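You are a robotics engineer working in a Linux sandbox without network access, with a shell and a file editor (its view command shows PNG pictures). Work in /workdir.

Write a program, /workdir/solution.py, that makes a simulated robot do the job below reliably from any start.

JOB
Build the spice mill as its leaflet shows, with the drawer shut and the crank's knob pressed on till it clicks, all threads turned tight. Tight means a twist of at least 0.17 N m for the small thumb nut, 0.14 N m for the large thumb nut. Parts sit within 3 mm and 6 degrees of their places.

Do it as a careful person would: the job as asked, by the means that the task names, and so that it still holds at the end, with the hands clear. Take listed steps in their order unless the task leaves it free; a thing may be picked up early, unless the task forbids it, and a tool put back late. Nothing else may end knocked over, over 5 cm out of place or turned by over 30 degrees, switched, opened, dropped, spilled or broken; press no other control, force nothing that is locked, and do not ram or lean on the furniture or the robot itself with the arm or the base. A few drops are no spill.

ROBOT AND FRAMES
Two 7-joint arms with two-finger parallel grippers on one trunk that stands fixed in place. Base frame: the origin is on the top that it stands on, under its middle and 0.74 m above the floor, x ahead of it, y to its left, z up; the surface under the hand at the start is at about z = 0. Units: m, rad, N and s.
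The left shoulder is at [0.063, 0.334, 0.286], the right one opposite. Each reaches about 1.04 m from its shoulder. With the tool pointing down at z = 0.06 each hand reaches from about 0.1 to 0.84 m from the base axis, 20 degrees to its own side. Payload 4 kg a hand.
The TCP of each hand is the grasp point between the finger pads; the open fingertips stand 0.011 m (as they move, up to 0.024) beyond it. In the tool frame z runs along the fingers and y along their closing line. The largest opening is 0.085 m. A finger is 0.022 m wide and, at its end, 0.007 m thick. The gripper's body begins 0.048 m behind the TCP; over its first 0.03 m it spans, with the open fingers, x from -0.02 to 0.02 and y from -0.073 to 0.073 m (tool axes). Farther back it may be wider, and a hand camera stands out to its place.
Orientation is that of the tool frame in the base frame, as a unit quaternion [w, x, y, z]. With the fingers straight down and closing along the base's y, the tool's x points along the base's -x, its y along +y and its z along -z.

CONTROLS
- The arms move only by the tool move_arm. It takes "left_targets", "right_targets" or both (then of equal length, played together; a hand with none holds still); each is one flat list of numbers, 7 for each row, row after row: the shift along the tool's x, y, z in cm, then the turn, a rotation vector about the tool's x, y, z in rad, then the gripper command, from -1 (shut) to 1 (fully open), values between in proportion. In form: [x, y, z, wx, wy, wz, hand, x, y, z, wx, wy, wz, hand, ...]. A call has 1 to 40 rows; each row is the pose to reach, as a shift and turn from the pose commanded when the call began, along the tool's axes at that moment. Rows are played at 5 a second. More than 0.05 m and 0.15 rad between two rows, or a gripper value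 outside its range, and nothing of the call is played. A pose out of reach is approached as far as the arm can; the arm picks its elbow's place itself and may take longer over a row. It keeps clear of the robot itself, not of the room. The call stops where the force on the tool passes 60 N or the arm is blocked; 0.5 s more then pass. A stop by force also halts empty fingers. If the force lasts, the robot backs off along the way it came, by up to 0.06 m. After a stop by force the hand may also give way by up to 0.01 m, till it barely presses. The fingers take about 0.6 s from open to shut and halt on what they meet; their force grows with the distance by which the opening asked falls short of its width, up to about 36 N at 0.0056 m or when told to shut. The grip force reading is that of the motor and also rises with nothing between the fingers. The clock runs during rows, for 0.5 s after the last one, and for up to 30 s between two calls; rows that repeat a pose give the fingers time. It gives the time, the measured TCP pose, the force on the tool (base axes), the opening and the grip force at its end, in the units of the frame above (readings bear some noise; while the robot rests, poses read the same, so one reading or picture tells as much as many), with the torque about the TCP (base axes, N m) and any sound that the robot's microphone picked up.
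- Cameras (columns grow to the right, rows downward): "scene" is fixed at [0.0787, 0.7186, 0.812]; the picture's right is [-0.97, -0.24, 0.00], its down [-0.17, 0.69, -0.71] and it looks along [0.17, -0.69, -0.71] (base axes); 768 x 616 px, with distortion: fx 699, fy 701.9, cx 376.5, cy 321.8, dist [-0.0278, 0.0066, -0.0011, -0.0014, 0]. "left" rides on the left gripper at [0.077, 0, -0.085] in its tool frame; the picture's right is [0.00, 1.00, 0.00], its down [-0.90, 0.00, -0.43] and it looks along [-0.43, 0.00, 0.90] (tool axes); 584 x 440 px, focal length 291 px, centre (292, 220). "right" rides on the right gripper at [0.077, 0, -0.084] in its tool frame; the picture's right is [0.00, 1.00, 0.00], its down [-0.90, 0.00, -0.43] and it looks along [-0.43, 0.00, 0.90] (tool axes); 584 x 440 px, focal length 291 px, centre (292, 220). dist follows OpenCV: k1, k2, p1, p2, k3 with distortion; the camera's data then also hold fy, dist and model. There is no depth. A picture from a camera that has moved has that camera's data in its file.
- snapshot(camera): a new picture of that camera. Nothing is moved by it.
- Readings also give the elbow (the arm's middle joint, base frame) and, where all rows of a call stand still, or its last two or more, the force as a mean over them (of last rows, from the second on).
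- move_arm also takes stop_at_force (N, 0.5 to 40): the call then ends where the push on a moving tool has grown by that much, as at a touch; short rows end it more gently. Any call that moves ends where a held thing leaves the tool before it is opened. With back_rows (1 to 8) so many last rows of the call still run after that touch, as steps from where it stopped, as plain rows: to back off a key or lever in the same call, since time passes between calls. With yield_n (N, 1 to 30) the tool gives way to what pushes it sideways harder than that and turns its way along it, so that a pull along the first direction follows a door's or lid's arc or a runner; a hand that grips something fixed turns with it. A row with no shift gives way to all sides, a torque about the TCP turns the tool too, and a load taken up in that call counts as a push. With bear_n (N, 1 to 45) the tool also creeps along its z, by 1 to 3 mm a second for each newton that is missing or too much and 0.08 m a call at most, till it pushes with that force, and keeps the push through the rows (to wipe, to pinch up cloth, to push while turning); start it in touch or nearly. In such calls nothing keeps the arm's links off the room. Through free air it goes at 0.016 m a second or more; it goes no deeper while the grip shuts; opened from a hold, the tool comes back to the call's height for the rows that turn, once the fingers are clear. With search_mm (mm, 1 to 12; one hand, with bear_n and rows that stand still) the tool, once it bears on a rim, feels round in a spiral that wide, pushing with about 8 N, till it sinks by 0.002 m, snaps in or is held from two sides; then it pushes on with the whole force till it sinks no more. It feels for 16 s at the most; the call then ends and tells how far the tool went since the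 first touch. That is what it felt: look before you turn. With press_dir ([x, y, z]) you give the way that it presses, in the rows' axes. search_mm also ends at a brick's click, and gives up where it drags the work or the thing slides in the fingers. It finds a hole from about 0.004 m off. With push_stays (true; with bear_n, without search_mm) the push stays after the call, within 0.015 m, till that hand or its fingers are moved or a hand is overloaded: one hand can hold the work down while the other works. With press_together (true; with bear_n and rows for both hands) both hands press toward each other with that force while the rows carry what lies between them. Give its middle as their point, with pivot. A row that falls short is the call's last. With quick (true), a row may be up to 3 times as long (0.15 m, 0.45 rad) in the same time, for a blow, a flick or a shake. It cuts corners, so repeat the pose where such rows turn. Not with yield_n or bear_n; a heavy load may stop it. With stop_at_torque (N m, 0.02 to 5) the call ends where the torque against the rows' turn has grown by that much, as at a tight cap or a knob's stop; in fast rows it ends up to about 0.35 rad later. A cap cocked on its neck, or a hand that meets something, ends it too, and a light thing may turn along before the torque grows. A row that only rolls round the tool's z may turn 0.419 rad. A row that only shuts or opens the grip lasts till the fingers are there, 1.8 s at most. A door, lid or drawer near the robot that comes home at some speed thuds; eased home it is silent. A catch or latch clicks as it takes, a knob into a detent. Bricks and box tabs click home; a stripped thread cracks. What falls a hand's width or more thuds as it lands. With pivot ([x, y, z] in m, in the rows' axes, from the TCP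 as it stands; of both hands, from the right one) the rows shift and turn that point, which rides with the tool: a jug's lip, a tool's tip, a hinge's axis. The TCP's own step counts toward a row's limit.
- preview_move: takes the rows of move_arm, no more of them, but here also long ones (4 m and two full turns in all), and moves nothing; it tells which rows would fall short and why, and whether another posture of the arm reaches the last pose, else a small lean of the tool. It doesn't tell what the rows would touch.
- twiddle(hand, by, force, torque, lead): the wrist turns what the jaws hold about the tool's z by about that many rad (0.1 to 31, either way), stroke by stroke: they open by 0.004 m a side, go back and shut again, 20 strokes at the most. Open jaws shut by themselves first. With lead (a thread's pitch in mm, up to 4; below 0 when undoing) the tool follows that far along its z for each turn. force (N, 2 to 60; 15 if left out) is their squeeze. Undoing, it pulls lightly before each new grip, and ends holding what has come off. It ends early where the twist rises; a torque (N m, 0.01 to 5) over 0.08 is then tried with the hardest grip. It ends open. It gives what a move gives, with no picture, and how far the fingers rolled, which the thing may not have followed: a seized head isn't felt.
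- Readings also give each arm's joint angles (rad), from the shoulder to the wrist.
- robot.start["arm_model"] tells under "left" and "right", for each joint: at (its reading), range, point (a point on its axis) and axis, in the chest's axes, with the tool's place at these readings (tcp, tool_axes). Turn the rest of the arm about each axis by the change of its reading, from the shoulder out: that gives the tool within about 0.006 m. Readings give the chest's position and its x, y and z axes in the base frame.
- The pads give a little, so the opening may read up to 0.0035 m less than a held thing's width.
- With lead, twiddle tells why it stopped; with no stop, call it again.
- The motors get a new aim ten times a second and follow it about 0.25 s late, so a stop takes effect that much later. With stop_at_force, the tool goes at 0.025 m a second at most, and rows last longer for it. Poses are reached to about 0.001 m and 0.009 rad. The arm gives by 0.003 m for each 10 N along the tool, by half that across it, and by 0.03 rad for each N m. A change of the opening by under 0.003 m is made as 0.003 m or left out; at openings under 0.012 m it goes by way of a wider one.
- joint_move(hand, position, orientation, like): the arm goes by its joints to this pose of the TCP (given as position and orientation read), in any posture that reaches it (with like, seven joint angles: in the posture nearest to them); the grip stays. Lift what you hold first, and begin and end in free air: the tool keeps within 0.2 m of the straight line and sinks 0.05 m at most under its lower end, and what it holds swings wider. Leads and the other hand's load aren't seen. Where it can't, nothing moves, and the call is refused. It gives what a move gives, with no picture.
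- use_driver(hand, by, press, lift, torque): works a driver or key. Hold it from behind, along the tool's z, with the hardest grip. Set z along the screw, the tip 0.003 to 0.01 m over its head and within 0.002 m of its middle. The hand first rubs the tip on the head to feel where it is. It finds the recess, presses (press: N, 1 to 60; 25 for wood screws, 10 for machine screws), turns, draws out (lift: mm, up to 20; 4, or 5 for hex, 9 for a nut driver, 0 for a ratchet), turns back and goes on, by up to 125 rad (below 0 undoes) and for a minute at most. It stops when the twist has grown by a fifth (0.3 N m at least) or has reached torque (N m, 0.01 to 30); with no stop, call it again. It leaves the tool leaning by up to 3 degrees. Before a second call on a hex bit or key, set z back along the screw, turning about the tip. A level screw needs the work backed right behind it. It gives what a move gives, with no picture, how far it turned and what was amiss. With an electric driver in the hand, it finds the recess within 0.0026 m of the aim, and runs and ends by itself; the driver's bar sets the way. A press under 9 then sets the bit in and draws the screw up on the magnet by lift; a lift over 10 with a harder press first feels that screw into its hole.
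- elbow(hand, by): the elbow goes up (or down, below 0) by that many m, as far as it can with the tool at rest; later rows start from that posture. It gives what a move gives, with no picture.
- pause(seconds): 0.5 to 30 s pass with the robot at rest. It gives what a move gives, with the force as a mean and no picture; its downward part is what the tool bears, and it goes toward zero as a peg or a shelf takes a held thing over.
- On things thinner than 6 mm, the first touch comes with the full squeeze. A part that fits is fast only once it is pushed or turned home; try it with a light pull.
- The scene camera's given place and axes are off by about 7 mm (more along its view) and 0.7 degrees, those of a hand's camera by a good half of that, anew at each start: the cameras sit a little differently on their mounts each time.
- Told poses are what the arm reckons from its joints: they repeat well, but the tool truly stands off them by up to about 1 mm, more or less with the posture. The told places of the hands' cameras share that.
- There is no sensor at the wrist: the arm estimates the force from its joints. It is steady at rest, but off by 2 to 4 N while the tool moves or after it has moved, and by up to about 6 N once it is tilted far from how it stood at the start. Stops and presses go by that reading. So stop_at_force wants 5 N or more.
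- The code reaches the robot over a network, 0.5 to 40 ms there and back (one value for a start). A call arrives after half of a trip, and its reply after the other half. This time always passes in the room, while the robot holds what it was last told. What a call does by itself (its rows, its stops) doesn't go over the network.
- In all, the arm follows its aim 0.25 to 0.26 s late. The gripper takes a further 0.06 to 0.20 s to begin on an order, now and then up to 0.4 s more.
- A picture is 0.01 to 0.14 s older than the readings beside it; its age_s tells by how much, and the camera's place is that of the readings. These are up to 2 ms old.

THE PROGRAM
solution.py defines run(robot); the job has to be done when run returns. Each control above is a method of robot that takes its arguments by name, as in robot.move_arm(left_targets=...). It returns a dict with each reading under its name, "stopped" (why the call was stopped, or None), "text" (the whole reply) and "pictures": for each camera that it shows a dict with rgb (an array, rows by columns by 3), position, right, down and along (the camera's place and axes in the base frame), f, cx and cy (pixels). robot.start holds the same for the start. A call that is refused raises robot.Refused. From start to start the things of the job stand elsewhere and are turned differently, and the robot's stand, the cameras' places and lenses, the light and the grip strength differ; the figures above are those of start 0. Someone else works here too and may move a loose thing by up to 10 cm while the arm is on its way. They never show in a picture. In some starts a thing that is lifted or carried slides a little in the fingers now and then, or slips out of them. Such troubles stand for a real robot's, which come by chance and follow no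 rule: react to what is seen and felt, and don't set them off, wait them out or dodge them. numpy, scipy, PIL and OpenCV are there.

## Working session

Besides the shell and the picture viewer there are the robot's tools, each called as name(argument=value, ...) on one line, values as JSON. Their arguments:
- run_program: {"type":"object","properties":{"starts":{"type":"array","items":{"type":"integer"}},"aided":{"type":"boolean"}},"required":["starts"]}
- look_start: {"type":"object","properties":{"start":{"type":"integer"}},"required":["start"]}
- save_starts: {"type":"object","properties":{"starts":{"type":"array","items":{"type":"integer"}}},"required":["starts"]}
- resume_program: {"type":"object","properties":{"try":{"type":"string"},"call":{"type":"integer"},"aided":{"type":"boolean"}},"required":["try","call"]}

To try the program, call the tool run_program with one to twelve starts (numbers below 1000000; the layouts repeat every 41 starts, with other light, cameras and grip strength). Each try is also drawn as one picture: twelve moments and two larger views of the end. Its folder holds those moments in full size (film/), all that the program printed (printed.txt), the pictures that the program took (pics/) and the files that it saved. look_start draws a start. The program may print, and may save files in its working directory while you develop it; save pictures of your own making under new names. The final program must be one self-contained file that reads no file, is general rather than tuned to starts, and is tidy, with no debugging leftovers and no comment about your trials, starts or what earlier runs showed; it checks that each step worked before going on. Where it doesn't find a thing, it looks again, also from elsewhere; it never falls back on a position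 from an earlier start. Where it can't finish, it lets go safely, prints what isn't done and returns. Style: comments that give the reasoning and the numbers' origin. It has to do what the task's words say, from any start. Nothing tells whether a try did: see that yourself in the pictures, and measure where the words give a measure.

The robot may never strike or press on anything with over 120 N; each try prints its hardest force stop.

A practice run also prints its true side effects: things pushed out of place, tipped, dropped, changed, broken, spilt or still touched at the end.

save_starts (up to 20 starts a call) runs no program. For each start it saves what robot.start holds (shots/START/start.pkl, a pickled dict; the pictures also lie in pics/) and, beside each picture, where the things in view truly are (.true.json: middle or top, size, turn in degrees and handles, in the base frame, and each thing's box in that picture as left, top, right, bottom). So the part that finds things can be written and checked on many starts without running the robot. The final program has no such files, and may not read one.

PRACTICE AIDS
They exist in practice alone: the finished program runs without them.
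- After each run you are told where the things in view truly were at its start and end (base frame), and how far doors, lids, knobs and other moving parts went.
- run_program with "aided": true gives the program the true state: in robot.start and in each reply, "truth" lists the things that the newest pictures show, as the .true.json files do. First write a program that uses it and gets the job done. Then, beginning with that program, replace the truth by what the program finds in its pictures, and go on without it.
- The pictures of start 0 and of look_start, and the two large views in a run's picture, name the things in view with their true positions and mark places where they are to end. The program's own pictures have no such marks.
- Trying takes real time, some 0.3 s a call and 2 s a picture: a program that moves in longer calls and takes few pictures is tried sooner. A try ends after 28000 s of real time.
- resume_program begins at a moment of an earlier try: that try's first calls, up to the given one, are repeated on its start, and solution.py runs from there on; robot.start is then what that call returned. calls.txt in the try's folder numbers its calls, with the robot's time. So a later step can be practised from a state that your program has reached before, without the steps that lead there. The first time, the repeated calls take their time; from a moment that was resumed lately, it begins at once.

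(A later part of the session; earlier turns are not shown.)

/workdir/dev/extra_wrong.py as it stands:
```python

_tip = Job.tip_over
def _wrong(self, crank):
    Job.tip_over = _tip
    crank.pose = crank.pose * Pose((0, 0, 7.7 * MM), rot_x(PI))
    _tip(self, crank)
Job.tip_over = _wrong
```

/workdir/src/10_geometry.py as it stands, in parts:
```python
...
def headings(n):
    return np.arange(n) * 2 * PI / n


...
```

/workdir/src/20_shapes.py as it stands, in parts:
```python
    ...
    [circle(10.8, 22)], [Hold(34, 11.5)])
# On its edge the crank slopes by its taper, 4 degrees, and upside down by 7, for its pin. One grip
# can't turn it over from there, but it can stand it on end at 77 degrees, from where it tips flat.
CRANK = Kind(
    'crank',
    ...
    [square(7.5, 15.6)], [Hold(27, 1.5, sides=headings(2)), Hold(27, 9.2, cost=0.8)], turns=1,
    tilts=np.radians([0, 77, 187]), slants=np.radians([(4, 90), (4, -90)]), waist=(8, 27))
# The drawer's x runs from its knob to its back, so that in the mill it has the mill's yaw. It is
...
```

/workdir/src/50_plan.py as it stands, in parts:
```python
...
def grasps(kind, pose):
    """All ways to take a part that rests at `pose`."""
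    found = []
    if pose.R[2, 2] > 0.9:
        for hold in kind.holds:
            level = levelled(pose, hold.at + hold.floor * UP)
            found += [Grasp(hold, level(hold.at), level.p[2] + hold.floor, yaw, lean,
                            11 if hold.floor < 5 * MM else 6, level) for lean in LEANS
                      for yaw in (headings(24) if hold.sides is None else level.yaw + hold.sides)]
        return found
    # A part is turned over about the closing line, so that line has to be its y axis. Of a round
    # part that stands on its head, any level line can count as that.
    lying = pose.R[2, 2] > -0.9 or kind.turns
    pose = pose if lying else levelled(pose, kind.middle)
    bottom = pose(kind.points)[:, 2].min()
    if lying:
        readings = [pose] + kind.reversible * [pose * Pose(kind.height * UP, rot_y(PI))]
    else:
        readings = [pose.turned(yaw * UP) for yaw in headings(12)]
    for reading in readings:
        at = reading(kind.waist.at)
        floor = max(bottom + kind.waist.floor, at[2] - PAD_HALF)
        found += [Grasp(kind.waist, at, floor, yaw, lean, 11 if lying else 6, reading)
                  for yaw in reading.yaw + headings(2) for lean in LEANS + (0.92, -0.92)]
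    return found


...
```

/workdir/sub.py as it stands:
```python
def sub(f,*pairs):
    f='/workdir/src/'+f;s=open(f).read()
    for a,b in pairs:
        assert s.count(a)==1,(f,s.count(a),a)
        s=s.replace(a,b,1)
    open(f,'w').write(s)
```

```bash
cd /workdir && rm dev/extra_wrong.py && cp dev/src_c14a/50_plan.py src/50_plan.py && cat > e.py <<'E'
from sub import sub
sub('20_shapes.py',
("""# On its edge the crank slopes by its taper, 4 degrees, and upside down by 7, for its pin. One grip
# can't turn it over from there, but it can stand it on end at 77 degrees, from where it tips flat.
""","""# The crank can also land on either long edge, where it slopes by its taper, 4 degrees.
"""),
("""    tilts=np.radians([0, 77, 187]), slants=np.radians([(4, 90), (4, -90)]), waist=(8, 27))""","""    slants=np.radians([(4, 90), (4, -90)]))"""))
sub('50_plan.py',
("""                      for yaw in (headings(24) if hold.sides is None else level.yaw + hold.sides)]
        return found
""","""                      for yaw in (headings(24) if hold.sides is None else level.yaw + hold.sides)]
    if found or not kind.waist:
        return found
"""))
E
python e.py && python lint.py | tail -1; python build.py; cat src/45_seats.py
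```

```text
long [] lines 2423 triple blank 0


# ---------------------------------------------------------------- the leaflet

class Seat:
    """A part's place, in the mill's frame and in millimetres.

    catches: the heights at which the part, on its way down, can land on a tip or a shoulder.
    decoy: how much of a `match` is owed to something of the same outline under it.
    """

    short = 0.0         # how far short of the seat the part is let go or comes to rest
    slack = 2.5 * MM    # how far short of it a picture may then show it
    snug = 10 * MM      # a part that stops this near to it is a tight fit, and gets a firm push

    retries = [Pose()]  # the offsets with which a part that stays caught is offered again

    def __init__(self, kind, y, z, catches, x=0, yaw=0.0, decoy=0.0):
        self.kind, self.local, self.decoy = kind, Pose(vec(x, y, z) * MM, rot_z(yaw)), decoy
        self.catches = (vec(*catches) - z) * MM     # as distances from the seat

    def pose(self, scene):
        return scene.mill.pose * self.local

    def way(self, scene):
        """The direction in which the part goes on."""
        return -UP

    def offsets(self, scene, pose):
        """How far a part at `pose` is short of the seat, and how far off the line to it."""
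        left = self.pose(scene).p - pose.p
        short = left @ self.way(scene)
        return short, norm(left - short * self.way(scene))

    def goals(self, scene):
        """The poses to which the hand may bring the part down."""
        return [self.pose(scene).turned(yaw * UP) for yaw in headings(self.kind.turns or 24)]

    def stages(self, goal):
        """The poses of the part at which the hand needs room."""
        return [goal]

    def allows(self, grasp, tool):
        return not grasp.hold.rough

    def hover(self):
        """How far over its goal the part waits, clear of the rod or stud."""
        tip = ROD_TOP - self.local.p[2] if abs(self.local.p[1]) < MM else self.catches.max()
        return tip + 0.012

    def spiral(self, distance):
        """How widely (mm) the hand may feel round with a part that is caught this far off."""
        return 4 if distance > self.catches.max() - 3 * MM else 2


class HopperSeat(Seat):
    """The bridge has to take both studs at once; its holes find them from 1 mm off."""

    retries = [Pose(radius * MM * heading(angle), rot_z(yaw)) for radius, angle, yaw in (
        (0, 0, 0), (1.2, 0, 0), (1.2, 2.1, 0), (1.2, 4.2, 0), (0, 0, 0.014), (0, 0, -0.014),
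        *((2, angle, 0) for angle in headings(6) + 0.5), (0, 0, 0.028), (0, 0, -0.028),
        *((3.2, angle, 0) for angle in headings(8)))]

    def spiral(self, distance):
        """Not near the tips: with one stud in and the other not, a push would wedge the bridge."""
        return 2 * (distance < self.catches.max() - 9 * MM)


class CrankSeat(Seat):
    """The crank's square hole has 0.5 mm and 0.07 rad of play, and no chamfer.

    The burr's square was set straight, but may have been turned since.
    """

    retries = [Pose(MM * heading(2.4 * i), rot_z(yaw)) for i, yaw in enumerate(
        sorted([0, *spread(0.04, 0.04), *spread(PI / 4, 0.07)], key=abs))]

    def spiral(self, distance):
        return 2


class DrawerSeat(Seat):
    """The drawer comes down in front of the mill, is fed in, let go and pushed shut.

    It has 0.5 mm of play to each side, less than the hand's error. So it is offered askew: its left
    corner goes in with room to spare, is brought against that side, and the rest swings in.
    """

    LIFT, SKEW = 4 * MM, 0.12           # the opening is 6 mm higher than the drawer
    CORNER = Pose(vec(46, 27.5, 0) * MM)
    short, slack, snug, retries = 38 * MM, 50 * MM, 0, []

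    def __init__(self):
        super().__init__(DRAWER, 0, 12.5, (), x=-10)
        self.catches = vec(76) * MM     # the opening's mouth

    def way(self, scene):
        return scene.mill.pose.R[:, 0]

    def goals(self, scene):
        return [self.pose(scene) * self.entry()[0]]

    def stages(self, goal):
        return [goal * self.entry()[0].inverse() * pose for pose in self.entry()]

    def entry(self):
        """Its poses in the seat's frame, from the corner's depth, its leftward shift and skew."""
        mouth = self.catches[0]
        steps = [(-14 * MM, -3 * MM, self.SKEW)]
        steps += [(4 * MM, left * MM, self.SKEW) for left in (-3, -1.5, 0, 1.5)]
        steps += [(4 * MM, 1.5 * MM, skew) for skew in np.linspace(self.SKEW, 0, 7)]
        steps += [(7 * MM, 1.5 * MM, 0), (10 * MM, 0, 0), (mouth - self.short, 0, 0)]
        return [self.CORNER * Pose((depth - mouth, left, self.LIFT), rot_z(-skew))
                * self.CORNER.inverse() for depth, left, skew in steps]

    def hover(self):
        return 0.04

    def spiral(self, distance):
        return 3


class NutSeat(Seat):
    """A thumb nut comes to rest on the thread's start and is screwed down from there."""

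    FIRST_TURN = 4.8    # rad, made in one grip: enough for the thread to take
    slack, snug = 10 * MM, 0

    def __init__(self, kind, y, z, tip, rests_at, pitch, torque):
        super().__init__(kind, y, z, [tip])
        self.short, self.pitch, self.torque = (rests_at - z) * MM, pitch, torque

    def allows(self, grasp, tool):
        """The wrist turns the nut, so it must stand upright and have that turn in hand."""
        joints = posture(tool)
        return (not grasp.hold.rough and abs(lean_of(tool)) < 0.03
                and joints is not None and joints[6] > self.FIRST_TURN - 2.9)


class KnobSeat(Seat):
    """The knob goes on the crank's pin, so its place is in the crank's frame."""

    short, slack, snug = 4 * MM, 8 * MM, 0      # it slides on freely up to its catch
    retries = [Pose(2 * MM * heading(angle)) for angle in headings(4)]

    def __init__(self):
        super().__init__(KNOB, 0, 7.7, [27.5], x=85)

    def pose(self, scene):
        return scene.crank.pose * self.local

    def hover(self):
        return self.catches.max() + 0.012


# The leaflet's steps in their order. Each thread ends in a small ledge, 12.7 mm under its tip.
SEATS = [
    DrawerSeat(),
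    Seat(LOWER_BURR, 0, 66.3, [202.7, 190]),
    Seat(BUSH, 0, 80.3, [202.7, 190]),
    Seat(UPPER_BURR, 0, 81, [202.7, 190, 104.7]),
    Seat(PILLAR, -78, 66.3, [129.6, 116.9]),
    Seat(PILLAR, 78, 66.3, [129.6, 116.9]),
    Seat(RING, 0, 66.3, [97, 80.3]),
    HopperSeat(HOPPER, 0, 102.5, [129.6, 116.9], yaw=PI / 2),
    Seat(WASHER, -78, 110.6, [129.6, 116.9]),
    Seat(WASHER, 78, 110.6, [129.6, 116.9]),
    NutSeat(SMALL_NUT, -78, 118.5, tip=129.6, rests_at=124.5, pitch=1.0, torque=0.17),
    NutSeat(SMALL_NUT, 78, 118.5, tip=129.6, rests_at=124.5, pitch=1.0, torque=0.17),
    Seat(LID, 0, 142, [183, 166, 147.5]),
    CrankSeat(CRANK, 0, 166, [183], yaw=-PI / 2),
    Seat(COLLAR, 0, 183, [202.7, 190], decoy=0.12),
    NutSeat(LARGE_NUT, 0, 191.5, tip=202.7, rests_at=199.6, pitch=1.25, torque=0.14),
    KnobSeat()]
```

run_program(starts=[85,86,87,88,89,90,91,92,93,94,95,96], aided=true)

```text
start 85: the program ran to its end; ended at 1535 s after 469 calls; force stops 0; side effects: none; picture: runs/038_start85/film.png
truly, at the start (base frame, m): mill drawer middle [0.072, 0.157, 0.019], turned -128.0 degrees; lower burr middle [0.227, -0.377, 0.007], turned 10.0 degrees; copper bush middle [0.396, -0.384, 0.005], turned -70.0 degrees; upper burr middle [0.229, -0.127, 0.051], turned 128.0 degrees; green burr ring middle [0.257, -0.28, 0.018], turned 178.0 degrees; hopper middle [0.362, 0.152, 0.023], turned -116.0 degrees; red fibre washer middle [0.324, -0.174, 0.004], turned -73.0 degrees; pillar middle [0.136, -0.412, 0.018], turned -179.0 degrees; red fibre washer middle [0.5, -0.012, 0.004], turned -146.0 degrees; hopper lid middle [0.512, 0.07, 0.011], turned -90.0 degrees; crank middle [0.374, -0.29, 0.014], turned 124.0 degrees; steel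 collar middle [0.5, -0.14, 0.004], turned -67.0 degrees; small thumb nut middle [0.283, -0.008, 0.007], turned 169.0 degrees; large thumb nut middle [0.297, -0.403, 0.007], turned 3.0 degrees; crank knob middle [0.646, -0.368, 0.013], turned 100.0 degrees; spice mill leaflet middle [0.673, -0.049, 0.133], turned -91.0 degrees
truly, at the end (base frame, m): mill drawer middle [0.385, -0.107, 0.031], turned -90.0 degrees; copper bush middle [0.395, -0.107, 0.085], turned -55.0 degrees; green burr ring middle [0.395, -0.108, 0.084], turned -179.0 degrees; hopper middle [0.395, -0.108, 0.125], turned -90.0 degrees; pillar middle [0.395, -0.185, 0.084], turned -77.0 degrees; red fibre washer middle [0.395, -0.029, 0.114], turned -133.0 degrees; pillar middle [0.395, -0.029, 0.084], turned 164.0 degrees; red fibre washer middle [0.395, -0.185, 0.114], turned -142.0 degrees; hopper lid middle [0.396, -0.107, 0.153], turned -88.0 degrees; crank middle [0.395, -0.148, 0.18], turned -91.0 degrees; steel collar middle [0.395, -0.107, 0.187], turned -76.0 degrees; small thumb nut middle [0.395, -0.029, 0.125], turned -145.0 degrees; small thumb nut middle [0.395, -0.185, 0.125], turned 174.0 degrees; large thumb nut middle [0.395, -0.107, 0.199], turned -2.0 degrees; crank knob middle [0.394, -0.193, 0.19], turned 118.0 degrees; spice mill leaflet middle [0.673, -0.049, 0.133], turned -91.0 degrees
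t 1535 mishaps 1 hunts 1 aside 3

start 86: the program ran to its end; ended at 1516 s after 418 calls; force stops 0; side effects: none; picture: runs/038_start86/film.png
truly, at the start (base frame, m): mill drawer middle [0.451, 0.074, 0.019], turned 81.0 degrees; lower burr middle [0.293, -0.423, 0.007], turned 49.0 degrees; copper bush middle [0.4, -0.308, 0.005], turned 69.0 degrees; upper burr middle [0.637, -0.418, 0.051], turned -119.0 degrees; green burr ring middle [0.128, -0.248, 0.018], turned 101.0 degrees; hopper middle [0.193, -0.039, 0.023], turned -46.0 degrees; pillar middle [0.499, -0.054, 0.018], turned -119.0 degrees; red fibre washer middle [0.366, 0.08, 0.004], turned 81.0 degrees; pillar middle [0.521, -0.421, 0.018], turned -55.0 degrees; red fibre washer middle [0.488, 0.198, 0.004], turned -88.0 degrees; hopper lid middle [0.501, -0.183, 0.011], turned -154.0 degrees; crank middle [0.213, -0.203, 0.014], turned -77.0 degrees; steel collar middle [0.307, -0.166, 0.004], turned 140.0 degrees; small thumb nut middle [0.378, 0.171, 0.007], turned 53.0 degrees; small thumb nut middle [0.125, 0.172, 0.007], turned -41.0 degrees; large thumb nut middle [0.46, -0.352, 0.007], turned 117.0 degrees
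truly, at the end (base frame, m): mill drawer middle [0.385, -0.107, 0.031], turned -89.0 degrees; copper bush middle [0.395, -0.107, 0.085], turned 76.0 degrees; upper burr middle [0.395, -0.107, 0.132], turned -90.0 degrees; green burr ring middle [0.396, -0.107, 0.084], turned 105.0 degrees; hopper middle [0.395, -0.106, 0.125], turned -90.0 degrees; pillar middle [0.395, -0.185, 0.084], turned -121.0 degrees; red fibre washer middle [0.395, -0.029, 0.114], turned 65.0 degrees; pillar middle [0.395, -0.029, 0.084], turned -58.0 degrees; red fibre washer middle [0.395, -0.185, 0.114], turned -88.0 degrees; hopper lid middle [0.395, -0.107, 0.153], turned -154.0 degrees; crank middle [0.395, -0.147, 0.18], turned -91.0 degrees; steel collar middle [0.395, -0.107, 0.187], turned 133.0 degrees; small thumb nut middle [0.395, -0.029, 0.125], turned 65.0 degrees; small thumb nut middle [0.395, -0.185, 0.125], turned -32.0 degrees; large thumb nut middle [0.395, -0.107, 0.199], turned 134.0 degrees; crank knob middle [0.394, -0.192, 0.19], turned 149.0 degrees
t 1516 mishaps 0 hunts 0 aside 1

start 87: the program ran to its end; ended at 1650 s after 498 calls; force stops 0; side effects: none; picture: runs/038_start87/film.png
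truly, at the start (base frame, m): mill drawer middle [0.104, 0.221, 0.019], turned 11.0 degrees; lower burr middle [0.157, -0.187, 0.007], turned -15.0 degrees; copper bush middle [0.428, -0.167, 0.005], turned -66.0 degrees; upper burr middle [0.529, -0.318, 0.051], turned -50.0 degrees; green burr ring middle [0.224, -0.037, 0.018], turned -109.0 degrees; hopper middle [0.35, 0.178, 0.023], turned -90.0 degrees; pillar middle [0.264, -0.187, 0.018], turned 74.0 degrees; red fibre washer middle [0.201, 0.182, 0.004], turned -22.0 degrees; pillar middle [0.444, 0.03, 0.018], turned 40.0 degrees; red fibre washer middle [0.258, 0.096, 0.004], turned 93.0 degrees; hopper lid middle [0.179, 0.091, 0.011], turned -92.0 degrees; crank middle [0.393, -0.296, 0.014], turned -110.0 degrees; steel collar middle [0.161, -0.299, 0.004], turned -44.0 degrees; small thumb nut middle [0.45, 0.292, 0.007], turned -95.0 degrees; small thumb nut middle [0.444, 0.121, 0.007], turned -51.0 degrees; large thumb nut middle [0.509, -0.398, 0.007], turned -99.0 degrees
truly, at the end (base frame, m): mill drawer middle [0.335, -0.057, 0.031], turned -90.0 degrees; copper bush middle [0.345, -0.057, 0.085], turned -62.0 degrees; upper burr middle [0.345, -0.057, 0.132], turned -90.0 degrees; green burr ring middle [0.346, -0.057, 0.084], turned -145.0 degrees; hopper middle [0.345, -0.056, 0.125], turned -90.0 degrees; pillar middle [0.345, 0.021, 0.084], turned 74.0 degrees; red fibre washer middle [0.345, -0.135, 0.114], turned -47.0 degrees; pillar middle [0.345, -0.135, 0.084], turned 39.0 degrees; red fibre washer middle [0.345, 0.021, 0.114], turned 76.0 degrees; hopper lid middle [0.345, -0.057, 0.153], turned -94.0 degrees; crank middle [0.345, -0.097, 0.18], turned -90.0 degrees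; steel collar middle [0.345, -0.057, 0.187], turned -45.0 degrees; small thumb nut middle [0.345, 0.021, 0.125], turned -88.0 degrees; small thumb nut middle [0.345, -0.135, 0.125], turned -39.0 degrees; large thumb nut middle [0.345, -0.057, 0.199], turned -99.0 degrees; crank knob middle [0.346, -0.143, 0.19], turned -179.0 degrees
t 1650 mishaps 2 hunts 2 aside 4

start 88: the program ran to its end; ended at 1762 s after 525 calls; force stops 0; side effects: none; picture: runs/038_start88/film.png
truly, at the start (base frame, m): mill drawer middle [0.111, 0.174, 0.019], turned 13.0 degrees; lower burr middle [0.433, -0.039, 0.007], turned 170.0 degrees; copper bush middle [0.214, -0.391, 0.005], turned -84.0 degrees; upper burr middle [0.029, -0.126, 0.051], turned -112.0 degrees; green burr ring middle [0.184, -0.324, 0.018], turned 32.0 degrees; hopper middle [0.394, 0.258, 0.023], turned -101.0 degrees; pillar middle [0.144, -0.235, 0.018], turned 64.0 degrees; red fibre washer middle [0.259, 0.005, 0.004], turned 122.0 degrees; pillar middle [0.344, -0.266, 0.018], turned -129.0 degrees; red fibre washer middle [0.292, 0.135, 0.004], turned -38.0 degrees; hopper lid middle [0.127, 0.048, 0.011], turned -73.0 degrees; crank middle [0.176, -0.137, 0.014], turned 59.0 degrees; steel collar middle [0.354, -0.22, 0.004], turned -116.0 degrees; small thumb nut middle [0.43, 0.02, 0.007], turned -147.0 degrees; small thumb nut middle [0.215, 0.307, 0.007], turned 87.0 degrees; large thumb nut middle [0.409, -0.25, 0.007], turned 118.0 degrees
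truly, at the end (base frame, m): mill drawer middle [0.335, -0.057, 0.031], turned -90.0 degrees; lower burr middle [0.345, -0.057, 0.073], turned 154.0 degrees; green burr ring middle [0.345, -0.057, 0.084], turned 26.0 degrees; hopper middle [0.345, -0.058, 0.125], turned -90.0 degrees; pillar middle [0.344, 0.021, 0.084], turned 66.0 degrees; red fibre washer middle [0.344, 0.021, 0.114], turned 60.0 degrees; pillar middle [0.345, -0.135, 0.084], turned -132.0 degrees; red fibre washer middle [0.345, -0.136, 0.114], turned -71.0 degrees; hopper lid middle [0.345, -0.057, 0.153], turned -73.0 degrees; crank middle [0.345, -0.098, 0.18], turned -91.0 degrees; steel collar middle [0.345, -0.057, 0.187], turned -132.0 degrees; small thumb nut middle [0.345, 0.021, 0.125], turned 22.0 degrees; small thumb nut middle [0.345, -0.135, 0.125], turned 124.0 degrees; large thumb nut middle [0.345, -0.057, 0.199], turned 131.0 degrees; crank knob middle [0.345, -0.143, 0.19], turned 180.0 degrees; spice mill leaflet middle [0.591, -0.027, 0.133], turned -96.0 degrees
t 1762 mishaps 2 hunts 2 aside 4

start 89: the program ran to its end; ended at 1464 s after 411 calls; force stops 0; side effects: none; picture: runs/038_start89/film.png
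truly, at the start (base frame, m): mill drawer middle [0.207, -0.055, 0.019], turned 27.0 degrees; lower burr middle [0.28, -0.412, 0.007], turned 33.0 degrees; copper bush middle [0.39, -0.478, 0.005], turned 113.0 degrees; upper burr middle [0.621, -0.579, 0.051], turned 160.0 degrees; hopper middle [0.463, -0.055, 0.023], turned -113.0 degrees; pillar middle [0.499, -0.505, 0.018], turned -79.0 degrees; red fibre washer middle [0.526, -0.247, 0.004], turned -78.0 degrees; red fibre washer middle [0.09, -0.198, 0.004], turned 145.0 degrees; hopper lid middle [0.274, -0.208, 0.011], turned -110.0 degrees; crank middle [0.182, -0.384, 0.014], turned -110.0 degrees; steel collar middle [0.259, -0.314, 0.004], turned 82.0 degrees; small thumb nut middle [0.492, -0.3, 0.007], turned -179.0 degrees; small thumb nut middle [0.182, -0.234, 0.007], turned 15.0 degrees; large thumb nut middle [0.4, -0.594, 0.007], turned 88.0 degrees; crank knob middle [0.34, -0.516, 0.013], turned 165.0 degrees; fan middle [0.445, 0.158, 0.008], turned -90.0 degrees
truly, at the end (base frame, m): mill drawer middle [0.385, -0.308, 0.031], turned -90.0 degrees; green burr ring middle [0.394, -0.307, 0.084], turned -44.0 degrees; hopper middle [0.395, -0.307, 0.125], turned 90.0 degrees; pillar middle [0.395, -0.386, 0.084], turned -84.0 degrees; red fibre washer middle [0.395, -0.385, 0.114], turned -105.0 degrees; pillar middle [0.395, -0.23, 0.084], turned 133.0 degrees; red fibre washer middle [0.395, -0.229, 0.114], turned 148.0 degrees; hopper lid middle [0.394, -0.307, 0.153], turned -111.0 degrees; crank middle [0.395, -0.348, 0.18], turned -90.0 degrees; steel collar middle [0.395, -0.307, 0.187], turned 77.0 degrees; small thumb nut middle [0.395, -0.385, 0.125], turned -38.0 degrees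; small thumb nut middle [0.395, -0.229, 0.125], turned 31.0 degrees; large thumb nut middle [0.395, -0.307, 0.199], turned 105.0 degrees; crank knob middle [0.395, -0.393, 0.19], turned -119.0 degrees; spice mill leaflet middle [0.656, -0.279, 0.133], turned -90.0 degrees
t 1464 mishaps 0 hunts 0 aside 1

start 90: the program ran to its end; ended at 1632 s after 480 calls; force stops 0; side effects: none; picture: runs/038_start90/film.png
truly, at the start (base frame, m): mill drawer middle [0.229, -0.102, 0.019], turned 15.0 degrees; lower burr middle [0.449, -0.311, 0.007], turned 171.0 degrees; copper bush middle [0.172, -0.245, 0.005], turned -160.0 degrees; upper burr middle [0.526, -0.206, 0.051], turned -165.0 degrees; green burr ring middle [0.516, -0.077, 0.018], turned 174.0 degrees; hopper middle [0.397, 0.121, 0.023], turned -91.0 degrees; pillar middle [0.259, -0.257, 0.018], turned 37.0 degrees; red fibre washer middle [0.235, 0.148, 0.004], turned 15.0 degrees; pillar middle [0.301, -0.4, 0.018], turned -1.0 degrees; hopper lid middle [0.533, 0.205, 0.011], turned 83.0 degrees; crank middle [0.199, -0.386, 0.014], turned 139.0 degrees; steel collar middle [0.454, -0.414, 0.004], turned 119.0 degrees; small thumb nut middle [0.376, 0.247, 0.007], turned -69.0 degrees; small thumb nut middle [0.51, 0.062, 0.007], turned 99.0 degrees; large thumb nut middle [0.294, -0.204, 0.007], turned -150.0 degrees; crank knob middle [0.549, -0.36, 0.013], turned 175.0 degrees
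truly, at the end (base frame, m): mill drawer middle [0.385, -0.107, 0.031], turned -90.0 degrees; lower burr middle [0.395, -0.107, 0.073], turned 171.0 degrees; upper burr middle [0.395, -0.107, 0.132], turned 180.0 degrees; green burr ring middle [0.396, -0.107, 0.084], turned 169.0 degrees; hopper middle [0.395, -0.108, 0.125], turned -90.0 degrees; pillar middle [0.395, -0.029, 0.084], turned 39.0 degrees; red fibre washer middle [0.395, -0.186, 0.114], turned -14.0 degrees; pillar middle [0.395, -0.185, 0.084], turned -18.0 degrees; red fibre washer middle [0.395, -0.029, 0.114], turned 72.0 degrees; hopper lid middle [0.395, -0.107, 0.153], turned 78.0 degrees; crank middle [0.395, -0.148, 0.18], turned -90.0 degrees; steel collar middle [0.395, -0.107, 0.187], turned 108.0 degrees; small thumb nut middle [0.395, -0.029, 0.125], turned -69.0 degrees; small thumb nut middle [0.395, -0.185, 0.125], turned 107.0 degrees; large thumb nut middle [0.395, -0.107, 0.199], turned -151.0 degrees; crank knob middle [0.395, -0.193, 0.19], turned 165.0 degrees
t 1632 mishaps 3 hunts 3 aside 1

start 91: the program ran to its end; ended at 1534 s after 429 calls; force stops 0; side effects: none; picture: runs/038_start91/film.png
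truly, at the start (base frame, m): mill drawer middle [0.27, -0.024, 0.019], turned -106.0 degrees; lower burr middle [0.458, -0.358, 0.007], turned -150.0 degrees; copper bush middle [0.141, 0.001, 0.005], turned -52.0 degrees; upper burr middle [0.524, -0.15, 0.051], turned 55.0 degrees; green burr ring middle [0.355, -0.377, 0.018], turned 135.0 degrees; hopper middle [0.439, 0.177, 0.023], turned 31.0 degrees; pillar middle [0.28, -0.357, 0.018], turned -19.0 degrees; red fibre washer middle [0.244, -0.117, 0.004], turned -93.0 degrees; pillar middle [0.518, -0.294, 0.018], turned -164.0 degrees; red fibre washer middle [0.214, 0.167, 0.004], turned 49.0 degrees; hopper lid middle [0.511, -0.009, 0.011], turned -145.0 degrees; crank middle [0.095, -0.155, 0.014], turned -125.0 degrees; steel collar middle [0.194, -0.152, 0.004], turned -62.0 degrees; small thumb nut middle [0.292, -0.137, 0.007], turned -92.0 degrees; small thumb nut middle [0.313, 0.118, 0.007], turned 99.0 degrees; large thumb nut middle [0.489, -0.222, 0.007], turned 124.0 degrees
truly, at the end (base frame, m): mill drawer middle [0.385, -0.107, 0.031], turned -89.0 degrees; lower burr middle [0.395, -0.107, 0.073], turned -137.0 degrees; upper burr middle [0.395, -0.107, 0.132], turned 90.0 degrees; green burr ring middle [0.396, -0.107, 0.084], turned -178.0 degrees; hopper middle [0.395, -0.107, 0.125], turned -90.0 degrees; pillar middle [0.395, -0.029, 0.084], turned -4.0 degrees; red fibre washer middle [0.395, -0.029, 0.114], turned -104.0 degrees; pillar middle [0.395, -0.185, 0.084], turned -164.0 degrees; red fibre washer middle [0.395, -0.185, 0.114], turned 18.0 degrees; hopper lid middle [0.395, -0.107, 0.153], turned -146.0 degrees; crank middle [0.396, -0.148, 0.18], turned -90.0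 degrees; steel collar middle [0.395, -0.107, 0.187], turned -73.0 degrees; small thumb nut middle [0.395, -0.029, 0.125], turned -90.0 degrees; small thumb nut middle [0.395, -0.185, 0.125], turned 115.0 degrees; large thumb nut middle [0.395, -0.107, 0.199], turned 166.0 degrees; crank knob middle [0.396, -0.193, 0.19], turned 131.0 degrees
t 1534 mishaps 1 hunts 0 aside 1

start 92: the program ran to its end; ended at 1619 s after 482 calls; force stops 0; side effects: none; picture: runs/038_start92/film.png
truly, at the start (base frame, m): mill drawer middle [0.273, -0.519, 0.019], turned 23.0 degrees; lower burr middle [0.191, -0.307, 0.007], turned -99.0 degrees; copper bush middle [0.449, -0.554, 0.005], turned -176.0 degrees; upper burr middle [0.406, -0.714, 0.051], turned -24.0 degrees; green burr ring middle [0.429, -0.625, 0.018], turned -68.0 degrees; hopper middle [0.484, -0.088, 0.023], turned -157.0 degrees; pillar middle [0.265, -0.63, 0.018], turned 35.0 degrees; red fibre washer middle [0.312, -0.27, 0.004], turned -103.0 degrees; pillar middle [0.245, -0.713, 0.018], turned -13.0 degrees; red fibre washer middle [0.12, -0.216, 0.004], turned -152.0 degrees; hopper lid middle [0.494, -0.226, 0.011], turned -75.0 degrees; crank middle [0.135, -0.418, 0.014], turned 82.0 degrees; steel collar middle [0.086, -0.71, 0.004], turned -113.0 degrees; small thumb nut middle [0.483, -0.509, 0.007], turned -129.0 degrees; large thumb nut middle [0.172, -0.512, 0.007], turned 60.0 degrees; crank knob middle [0.488, -0.38, 0.013], turned 147.0 degrees
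truly, at the end (base frame, m): mill drawer middle [0.385, -0.407, 0.031], turned -90.0 degrees; green burr ring middle [0.396, -0.408, 0.084], turned -67.0 degrees; hopper middle [0.395, -0.407, 0.125], turned -90.0 degrees; pillar middle [0.395, -0.485, 0.084], turned 31.0 degrees; red fibre washer middle [0.395, -0.485, 0.114], turned -135.0 degrees; pillar middle [0.395, -0.329, 0.084], turned -60.0 degrees; red fibre washer middle [0.395, -0.329, 0.114], turned -151.0 degrees; hopper lid middle [0.395, -0.407, 0.153], turned -78.0 degrees; crank middle [0.396, -0.448, 0.18], turned -90.0 degrees; steel collar middle [0.395, -0.407, 0.187], turned -115.0 degrees; small thumb nut middle [0.395, -0.485, 0.125], turned 169.0 degrees; small thumb nut middle [0.395, -0.329, 0.125], turned 105.0 degrees; large thumb nut middle [0.395, -0.407, 0.199], turned 56.0 degrees; crank knob middle [0.396, -0.493, 0.19], turned -118.0 degrees; spice mill leaflet middle [0.679, -0.407, 0.133], turned -90.0 degrees
t 1619 mishaps 2 hunts 2 aside 3

start 93: the program ran to its end; ended at 1724 s after 547 calls; force stops 0; side effects: none; picture: runs/038_start93/film.png
truly, at the start (base frame, m): mill drawer middle [0.21, 0.177, 0.019], turned 28.0 degrees; lower burr middle [0.212, -0.022, 0.007], turned -61.0 degrees; copper bush middle [0.29, 0.118, 0.005], turned -129.0 degrees; upper burr middle [0.479, -0.09, 0.051], turned 37.0 degrees; green burr ring middle [0.422, -0.211, 0.018], turned -149.0 degrees; hopper middle [0.426, 0.224, 0.023], turned -118.0 degrees; pillar middle [0.418, -0.103, 0.018], turned 6.0 degrees; red fibre washer middle [0.252, -0.12, 0.004], turned 9.0 degrees; pillar middle [0.376, -0.29, 0.018], turned 105.0 degrees; red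 fibre washer middle [0.133, 0.037, 0.004], turned 78.0 degrees; hopper lid middle [0.464, 0.009, 0.011], turned -164.0 degrees; crank middle [0.428, -0.323, 0.014], turned -94.0 degrees; steel collar middle [0.326, -0.273, 0.004], turned 10.0 degrees; small thumb nut middle [0.19, 0.276, 0.007], turned 25.0 degrees; small thumb nut middle [0.199, 0.058, 0.007], turned 43.0 degrees; large thumb nut middle [0.13, -0.252, 0.007], turned 180.0 degrees
truly, at the end (base frame, m): mill drawer middle [0.335, -0.057, 0.031], turned -90.0 degrees; lower burr middle [0.345, -0.057, 0.073], turned -61.0 degrees; copper bush middle [0.345, -0.057, 0.085], turned -131.0 degrees; upper burr middle [0.345, -0.057, 0.132], turned 0.0 degrees; green burr ring middle [0.345, -0.057, 0.084], turned -148.0 degrees; hopper middle [0.345, -0.057, 0.125], turned -90.0 degrees; pillar middle [0.345, 0.021, 0.084], turned 40.0 degrees; red fibre washer middle [0.345, 0.021, 0.114], turned -25.0 degrees; pillar middle [0.345, -0.135, 0.084], turned 106.0 degrees; red fibre washer middle [0.345, -0.135, 0.114], turned -12.0 degrees; hopper lid middle [0.345, -0.057, 0.153], turned -167.0 degrees; crank middle [0.345, -0.098, 0.18], turned -90.0 degrees; steel collar middle [0.345, -0.057, 0.187], turned -2.0 degrees; small thumb nut middle [0.345, 0.021, 0.125], turned -17.0 degrees; small thumb nut middle [0.345, -0.135, 0.125], turned 52.0 degrees; large thumb nut middle [0.345, -0.057, 0.199], turned -179.0 degrees
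t 1724 mishaps 2 hunts 6 aside 2

start 94: the program ran to its end; ended at 1593 s after 477 calls; force stops 0; side effects: none; picture: runs/038_start94/film.png
truly, at the start (base frame, m): mill drawer middle [0.194, 0.116, 0.019], turned -89.0 degrees; lower burr middle [0.265, -0.221, 0.007], turned -159.0 degrees; copper bush middle [0.222, -0.388, 0.005], turned 162.0 degrees; upper burr middle [0.483, -0.051, 0.051], turned -30.0 degrees; green burr ring middle [0.198, -0.003, 0.018], turned -101.0 degrees; hopper middle [0.324, 0.179, 0.023], turned -84.0 degrees; pillar middle [0.189, -0.304, 0.018], turned 138.0 degrees; red fibre washer middle [0.085, -0.089, 0.004], turned 166.0 degrees; pillar middle [0.244, -0.081, 0.018], turned 126.0 degrees; red fibre washer middle [0.256, 0.345, 0.004], turned -141.0 degrees; hopper lid middle [0.451, 0.176, 0.011], turned -76.0 degrees; crank middle [0.15, -0.162, 0.014], turned 159.0 degrees; steel collar middle [0.413, -0.322, 0.004], turned -147.0 degrees; small thumb nut middle [0.176, -0.091, 0.007], turned 76.0 degrees; small thumb nut middle [0.237, 0.2, 0.007], turned 141.0 degrees; large thumb nut middle [0.038, -0.188, 0.007], turned 32.0 degrees
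truly, at the end (base frame, m): mill drawer middle [0.335, -0.056, 0.031], turned -90.0 degrees; lower burr middle [0.345, -0.057, 0.073], turned -156.0 degrees; upper burr middle [0.345, -0.057, 0.132], turned 0.0 degrees; green burr ring middle [0.345, -0.056, 0.084], turned -92.0 degrees; hopper middle [0.345, -0.057, 0.125], turned -90.0 degrees; pillar middle [0.345, 0.021, 0.084], turned 137.0 degrees; red fibre washer middle [0.345, 0.021, 0.114], turned -122.0 degrees; pillar middle [0.345, -0.135, 0.084], turned 122.0 degrees; red fibre washer middle [0.345, -0.136, 0.114], turned -140.0 degrees; hopper lid middle [0.345, -0.057, 0.153], turned -78.0 degrees; crank middle [0.346, -0.098, 0.18], turned -90.0 degrees; steel collar middle [0.345, -0.057, 0.187], turned -164.0 degrees; small thumb nut middle [0.345, 0.021, 0.125], turned 82.0 degrees; small thumb nut middle [0.345, -0.135, 0.125], turned 148.0 degrees; large thumb nut middle [0.345, -0.057, 0.199], turned 42.0 degrees; crank knob middle [0.346, -0.143, 0.19], turned -42.0 degrees
t 1592 mishaps 1 hunts 1 aside 4

start 95: the program ran to its end; ended at 1492 s after 441 calls; force stops 0; side effects: none; picture: runs/038_start95/film.png
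truly, at the start (base frame, m): mill drawer middle [0.062, 0.151, 0.019], turned -28.0 degrees; lower burr middle [0.42, -0.233, 0.007], turned 137.0 degrees; copper bush middle [0.385, -0.353, 0.005], turned -95.0 degrees; upper burr middle [0.246, -0.153, 0.051], turned -104.0 degrees; green burr ring middle [0.451, -0.074, 0.018], turned -155.0 degrees; hopper middle [0.399, 0.132, 0.023], turned -168.0 degrees; pillar middle [0.179, -0.216, 0.018], turned 113.0 degrees; red fibre washer middle [0.426, 0.281, 0.004], turned 36.0 degrees; pillar middle [0.312, -0.297, 0.018], turned -128.0 degrees; hopper lid middle [0.222, 0.031, 0.011], turned -109.0 degrees; crank middle [0.193, -0.298, 0.014], turned 5.0 degrees; steel collar middle [0.242, -0.365, 0.004], turned 69.0 degrees; small thumb nut middle [0.201, 0.211, 0.007], turned -94.0 degrees; small thumb nut middle [0.24, 0.117, 0.007], turned 165.0 degrees; large thumb nut middle [0.274, -0.222, 0.007], turned 63.0 degrees; crank knob middle [0.42, 0.013, 0.013], turned 53.0 degrees
truly, at the end (base frame, m): mill drawer middle [0.335, -0.057, 0.031], turned -89.0 degrees; lower burr middle [0.345, -0.057, 0.073], turned 136.0 degrees; green burr ring middle [0.345, -0.058, 0.084], turned -159.0 degrees; hopper middle [0.345, -0.056, 0.125], turned -90.0 degrees; pillar middle [0.345, 0.021, 0.084], turned 113.0 degrees; red fibre washer middle [0.345, -0.135, 0.114], turned 36.0 degrees; pillar middle [0.345, -0.135, 0.084], turned -128.0 degrees; red fibre washer middle [0.345, 0.021, 0.114], turned 55.0 degrees; hopper lid middle [0.345, -0.057, 0.153], turned -107.0 degrees; crank middle [0.345, -0.098, 0.18], turned -90.0 degrees; steel collar middle [0.345, -0.057, 0.187], turned 47.0 degrees;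 small thumb nut middle [0.345, 0.021, 0.125], turned -84.0 degrees; small thumb nut middle [0.345, -0.135, 0.125], turned 172.0 degrees; large thumb nut middle [0.345, -0.057, 0.199], turned 72.0 degrees; crank knob middle [0.345, -0.143, 0.19], turned 103.0 degrees; spice mill leaflet middle [0.626, -0.101, 0.133], turned -91.0 degrees
t 1492 mishaps 0 hunts 0 aside 3

start 96: the program ran to its end; ended at 1438 s after 422 calls; force stops 0; side effects: none; picture: runs/038_start96/film.png
truly, at the start (base frame, m): mill drawer middle [0.093, 0.126, 0.019], turned -158.0 degrees; lower burr middle [0.257, -0.213, 0.007], turned 165.0 degrees; copper bush middle [0.49, -0.264, 0.005], turned -118.0 degrees; upper burr middle [0.272, -0.313, 0.051], turned 178.0 degrees; green burr ring middle [0.449, -0.077, 0.018], turned 40.0 degrees; hopper middle [0.294, 0.171, 0.023], turned -96.0 degrees; pillar middle [0.435, -0.156, 0.018], turned 39.0 degrees; red fibre washer middle [0.111, 0.214, 0.004], turned -122.0 degrees; pillar middle [0.212, -0.3, 0.018], turned 49.0 degrees; red fibre washer middle [0.253, -0.029, 0.004], turned -5.0 degrees; hopper lid middle [0.53, 0.233, 0.011], turned 172.0 degrees; crank middle [0.131, -0.076, 0.014], turned -108.0 degrees; steel collar middle [0.435, -0.229, 0.004], turned 174.0 degrees; small thumb nut middle [0.443, 0.122, 0.007], turned 47.0 degrees; small thumb nut middle [0.364, 0.324, 0.007], turned 137.0 degrees; large thumb nut middle [0.423, -0.353, 0.007], turned -102.0 degrees
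truly, at the end (base frame, m): mill drawer middle [0.335, -0.056, 0.031], turned -90.0 degrees; copper bush middle [0.345, -0.057, 0.085], turned -119.0 degrees; upper burr middle [0.345, -0.057, 0.132], turned 180.0 degrees; green burr ring middle [0.346, -0.057, 0.084], turned 25.0 degrees; hopper middle [0.345, -0.058, 0.125], turned -90.0 degrees; pillar middle [0.345, -0.135, 0.084], turned 38.0 degrees; red fibre washer middle [0.345, -0.135, 0.114], turned -167.0 degrees; pillar middle [0.345, 0.021, 0.084], turned 47.0 degrees; red fibre washer middle [0.345, 0.021, 0.114], turned -64.0 degrees; hopper lid middle [0.345, -0.057, 0.153], turned 174.0 degrees; crank middle [0.345, -0.097, 0.18], turned -90.0 degrees; steel collar middle [0.345, -0.057, 0.187], turned 169.0 degrees; small thumb nut middle [0.345, -0.135, 0.125], turned 51.0 degrees; small thumb nut middle [0.345, 0.021, 0.125], turned 136.0 degrees; large thumb nut middle [0.345, -0.057, 0.199], turned -72.0 degrees; crank knob middle [0.344, -0.142, 0.19], turned 119.0 degrees
t 1438 mishaps 0 hunts 0 aside 2
```

```bash
cd /workdir && export OMP_NUM_THREADS=1 OPENBLAS_NUM_THREADS=1 && python t77.py 038; grep -E "MISHAP|HUNT" runs/038_start*/log.txt | cut -c10-150; cat t77.py
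```

```text
038_start85 ['hopper lid 2.8mm tilt 0'] []
038_start92 [] ['pillar flipped']
11 of 12
start85/log.txt:MISHAP Slip: stopped in row 2 (right hand): the held thing left the tool; the commanded pose is now the measured one
start85/log.txt:HUNT burr ring [255.7, -281.5, 22.6] yaw 0.005 up [0.002, 0.009, 1.0]
start87/log.txt:MISHAP Mishap: the jaws did not close on the part as they should
start87/log.txt:HUNT washer [257.3, 96.2, 0.0] yaw -0.004 up [0.0, 0.0, 1.0]
start87/log.txt:MISHAP Slip: stopped in row 2 (right hand): the held thing left the tool; the commanded pose is now the measured one
start87/log.txt:HUNT crank [407.2, -258.1, 20.3] yaw -1.915 up [-0.0, 0.0, 1.0]
start88/log.txt:MISHAP Slip: stopped in row 9 (right hand): the held thing left the tool; the commanded pose is now the measured one
start88/log.txt:HUNT upper burr [283.0, 176.0, 249.2] yaw 1.198 up [0.003, -0.008, 1.0]
start88/log.txt:MISHAP Slip: stopped in row 1 (right hand): the held thing left the tool; the commanded pose is now the measured one
start88/log.txt:HUNT upper burr [203.9, 206.6, 21.5] yaw 2.530 up [-0.0, 0.0, 1.0]
start90/log.txt:MISHAP Mishap: the jaws did not close on the part as they should
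start90/log.txt:HUNT washer [149.0, 71.8, 0.0] yaw 0.023 up [0.0, 0.0, 1.0]
start90/log.txt:MISHAP Slip: stopped in row 13 (right hand): the held thing left the tool; the commanded pose is now the measured one
start90/log.txt:HUNT washer [395.1, -28.3, 264.0] yaw -0.002 up [0.014, -0.008, 1.0]
start90/log.txt:MISHAP Slip: stopped in row 8 (right hand): the held thing left the tool; the commanded pose is now the measured one
start90/log.txt:HUNT washer [432.7, 39.8, 260.4] yaw -0.007 up [-0.013, 0.001, 1.0]
start91/log.txt:MISHAP Mishap: the large thumb nut is not tight
start92/log.txt:MISHAP Slip: stopped in row 4 (right hand): the held thing left the tool; the commanded pose is now the measured one
start92/log.txt:HUNT pillar [246.2, -713.8, 149.8] yaw -0.028 up [-0.005, 0.009, 1.0]
start92/log.txt:MISHAP Slip: stopped in row 4 (right hand): the held thing left the tool; the commanded pose is now the measured one
start92/log.txt:HUNT pillar [292.5, -629.6, 161.2] yaw 3.009 up [-0.991, 0.132, -0.005]
start93/log.txt:MISHAP Slip: stopped in row 7 (right hand): the held thing left the tool; the commanded pose is now the measured one
start93/log.txt:HUNT drawer [239.7, 177.3, 236.0] yaw 2.064 up [0.007, 0.0, 1.0]
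start93/log.txt:HUNT washer [133.4, 37.8, 0.0] yaw 0.028 up [0.0, 0.0, 1.0]
start93/log.txt:HUNT small thumb nut [199.1, 58.7, 0.0] yaw -0.018 up [0.0, 0.0, 1.0]
start93/log.txt:MISHAP Slip: stopped in row 7 (right hand): the held thing left the tool; the commanded pose is now the measured one
start93/log.txt:HUNT hopper [425.5, 168.4, 232.0] yaw 1.080 up [-0.007, -0.006, 1.0]
start93/log.txt:HUNT small thumb nut [199.1, 58.7, 0.0] yaw -0.018 up [0.0, 0.0, 1.0]
start93/log.txt:HUNT crank [344.7, -56.2, 168.2] yaw -1.570 up [-0.004, -0.001, 1.0]
start94/log.txt:MISHAP Mishap: the jaws did not close on the part as they should
start94/log.txt:HUNT washer [255.0, 345.5, 0.0] yaw 0.021 up [0.0, 0.0, 1.0]
# end state by truth: t77.py runs
import glob,pickle,sys,numpy as np
Z={'mill drawer':31,'lower burr':73,'copper bush':85,'upper burr':132,'green burr ring':84,'hopper':125,'pillar':84,'red fibre washer':114,'small thumb nut':125,'hopper lid':153,'crank':180,'steel collar':187,'large thumb nut':199,'crank knob':190}
Y={'pillar':(-78,78),'red fibre washer':(-78,78),'small thumb nut':(-78,78),'crank':(-41,),'crank knob':(-85.5,)}
REV=('copper bush','green burr ring','pillar','red fibre washer','steel collar');good=n=0
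for d in sorted(sum([glob.glob(f'runs/{r}_start*') for r in sys.argv[1:]],[])):
    T=[]
    for f in sorted(glob.glob(d+'/p[0-9]*.pkl')):
        D=pickle.load(open(f,'rb'));t=D['truth'] or [];T+=t if isinstance(t,list) else t['things']
    m=np.array(D['state']['mill'][0])*1e3;bad=[];note=[]
    last=t if isinstance(t,list) else t['things']
    for name,z in Z.items():
        if name=='crank knob' and not any(x['name']==name for x in last):
            if 'snap' not in open(d+'/log.txt').read().split('16 place')[-1]: bad.append('no snap')
            continue
        for y in Y.get(name,(0,)):
            want=m+(-10*(name=='mill drawer'),y,z)
            c=[t for t in T if t['name']==name and (len(Y.get(name,'a'))==1 or np.linalg.norm(np.array(t['centre'])*1e3-want)<40)]
            if not c: bad.append(name+' missing');continue
            t=c[-1];e=np.linalg.norm(np.array(t['centre'])*1e3-want);tilt=t.get('tilt',0)
            if tilt>170 and name in REV: note.append(name+' flipped');tilt=180-tilt
            if e>2.8 or tilt>4 or (name=='crank' and abs(t['yaw']+90)>2): bad.append(f'{name} {e:.1f}mm tilt {tilt}')
    n+=1;good+=not bad
    if bad or note: print(d[5:],bad[:4],note)
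print(good,'of',n)
```

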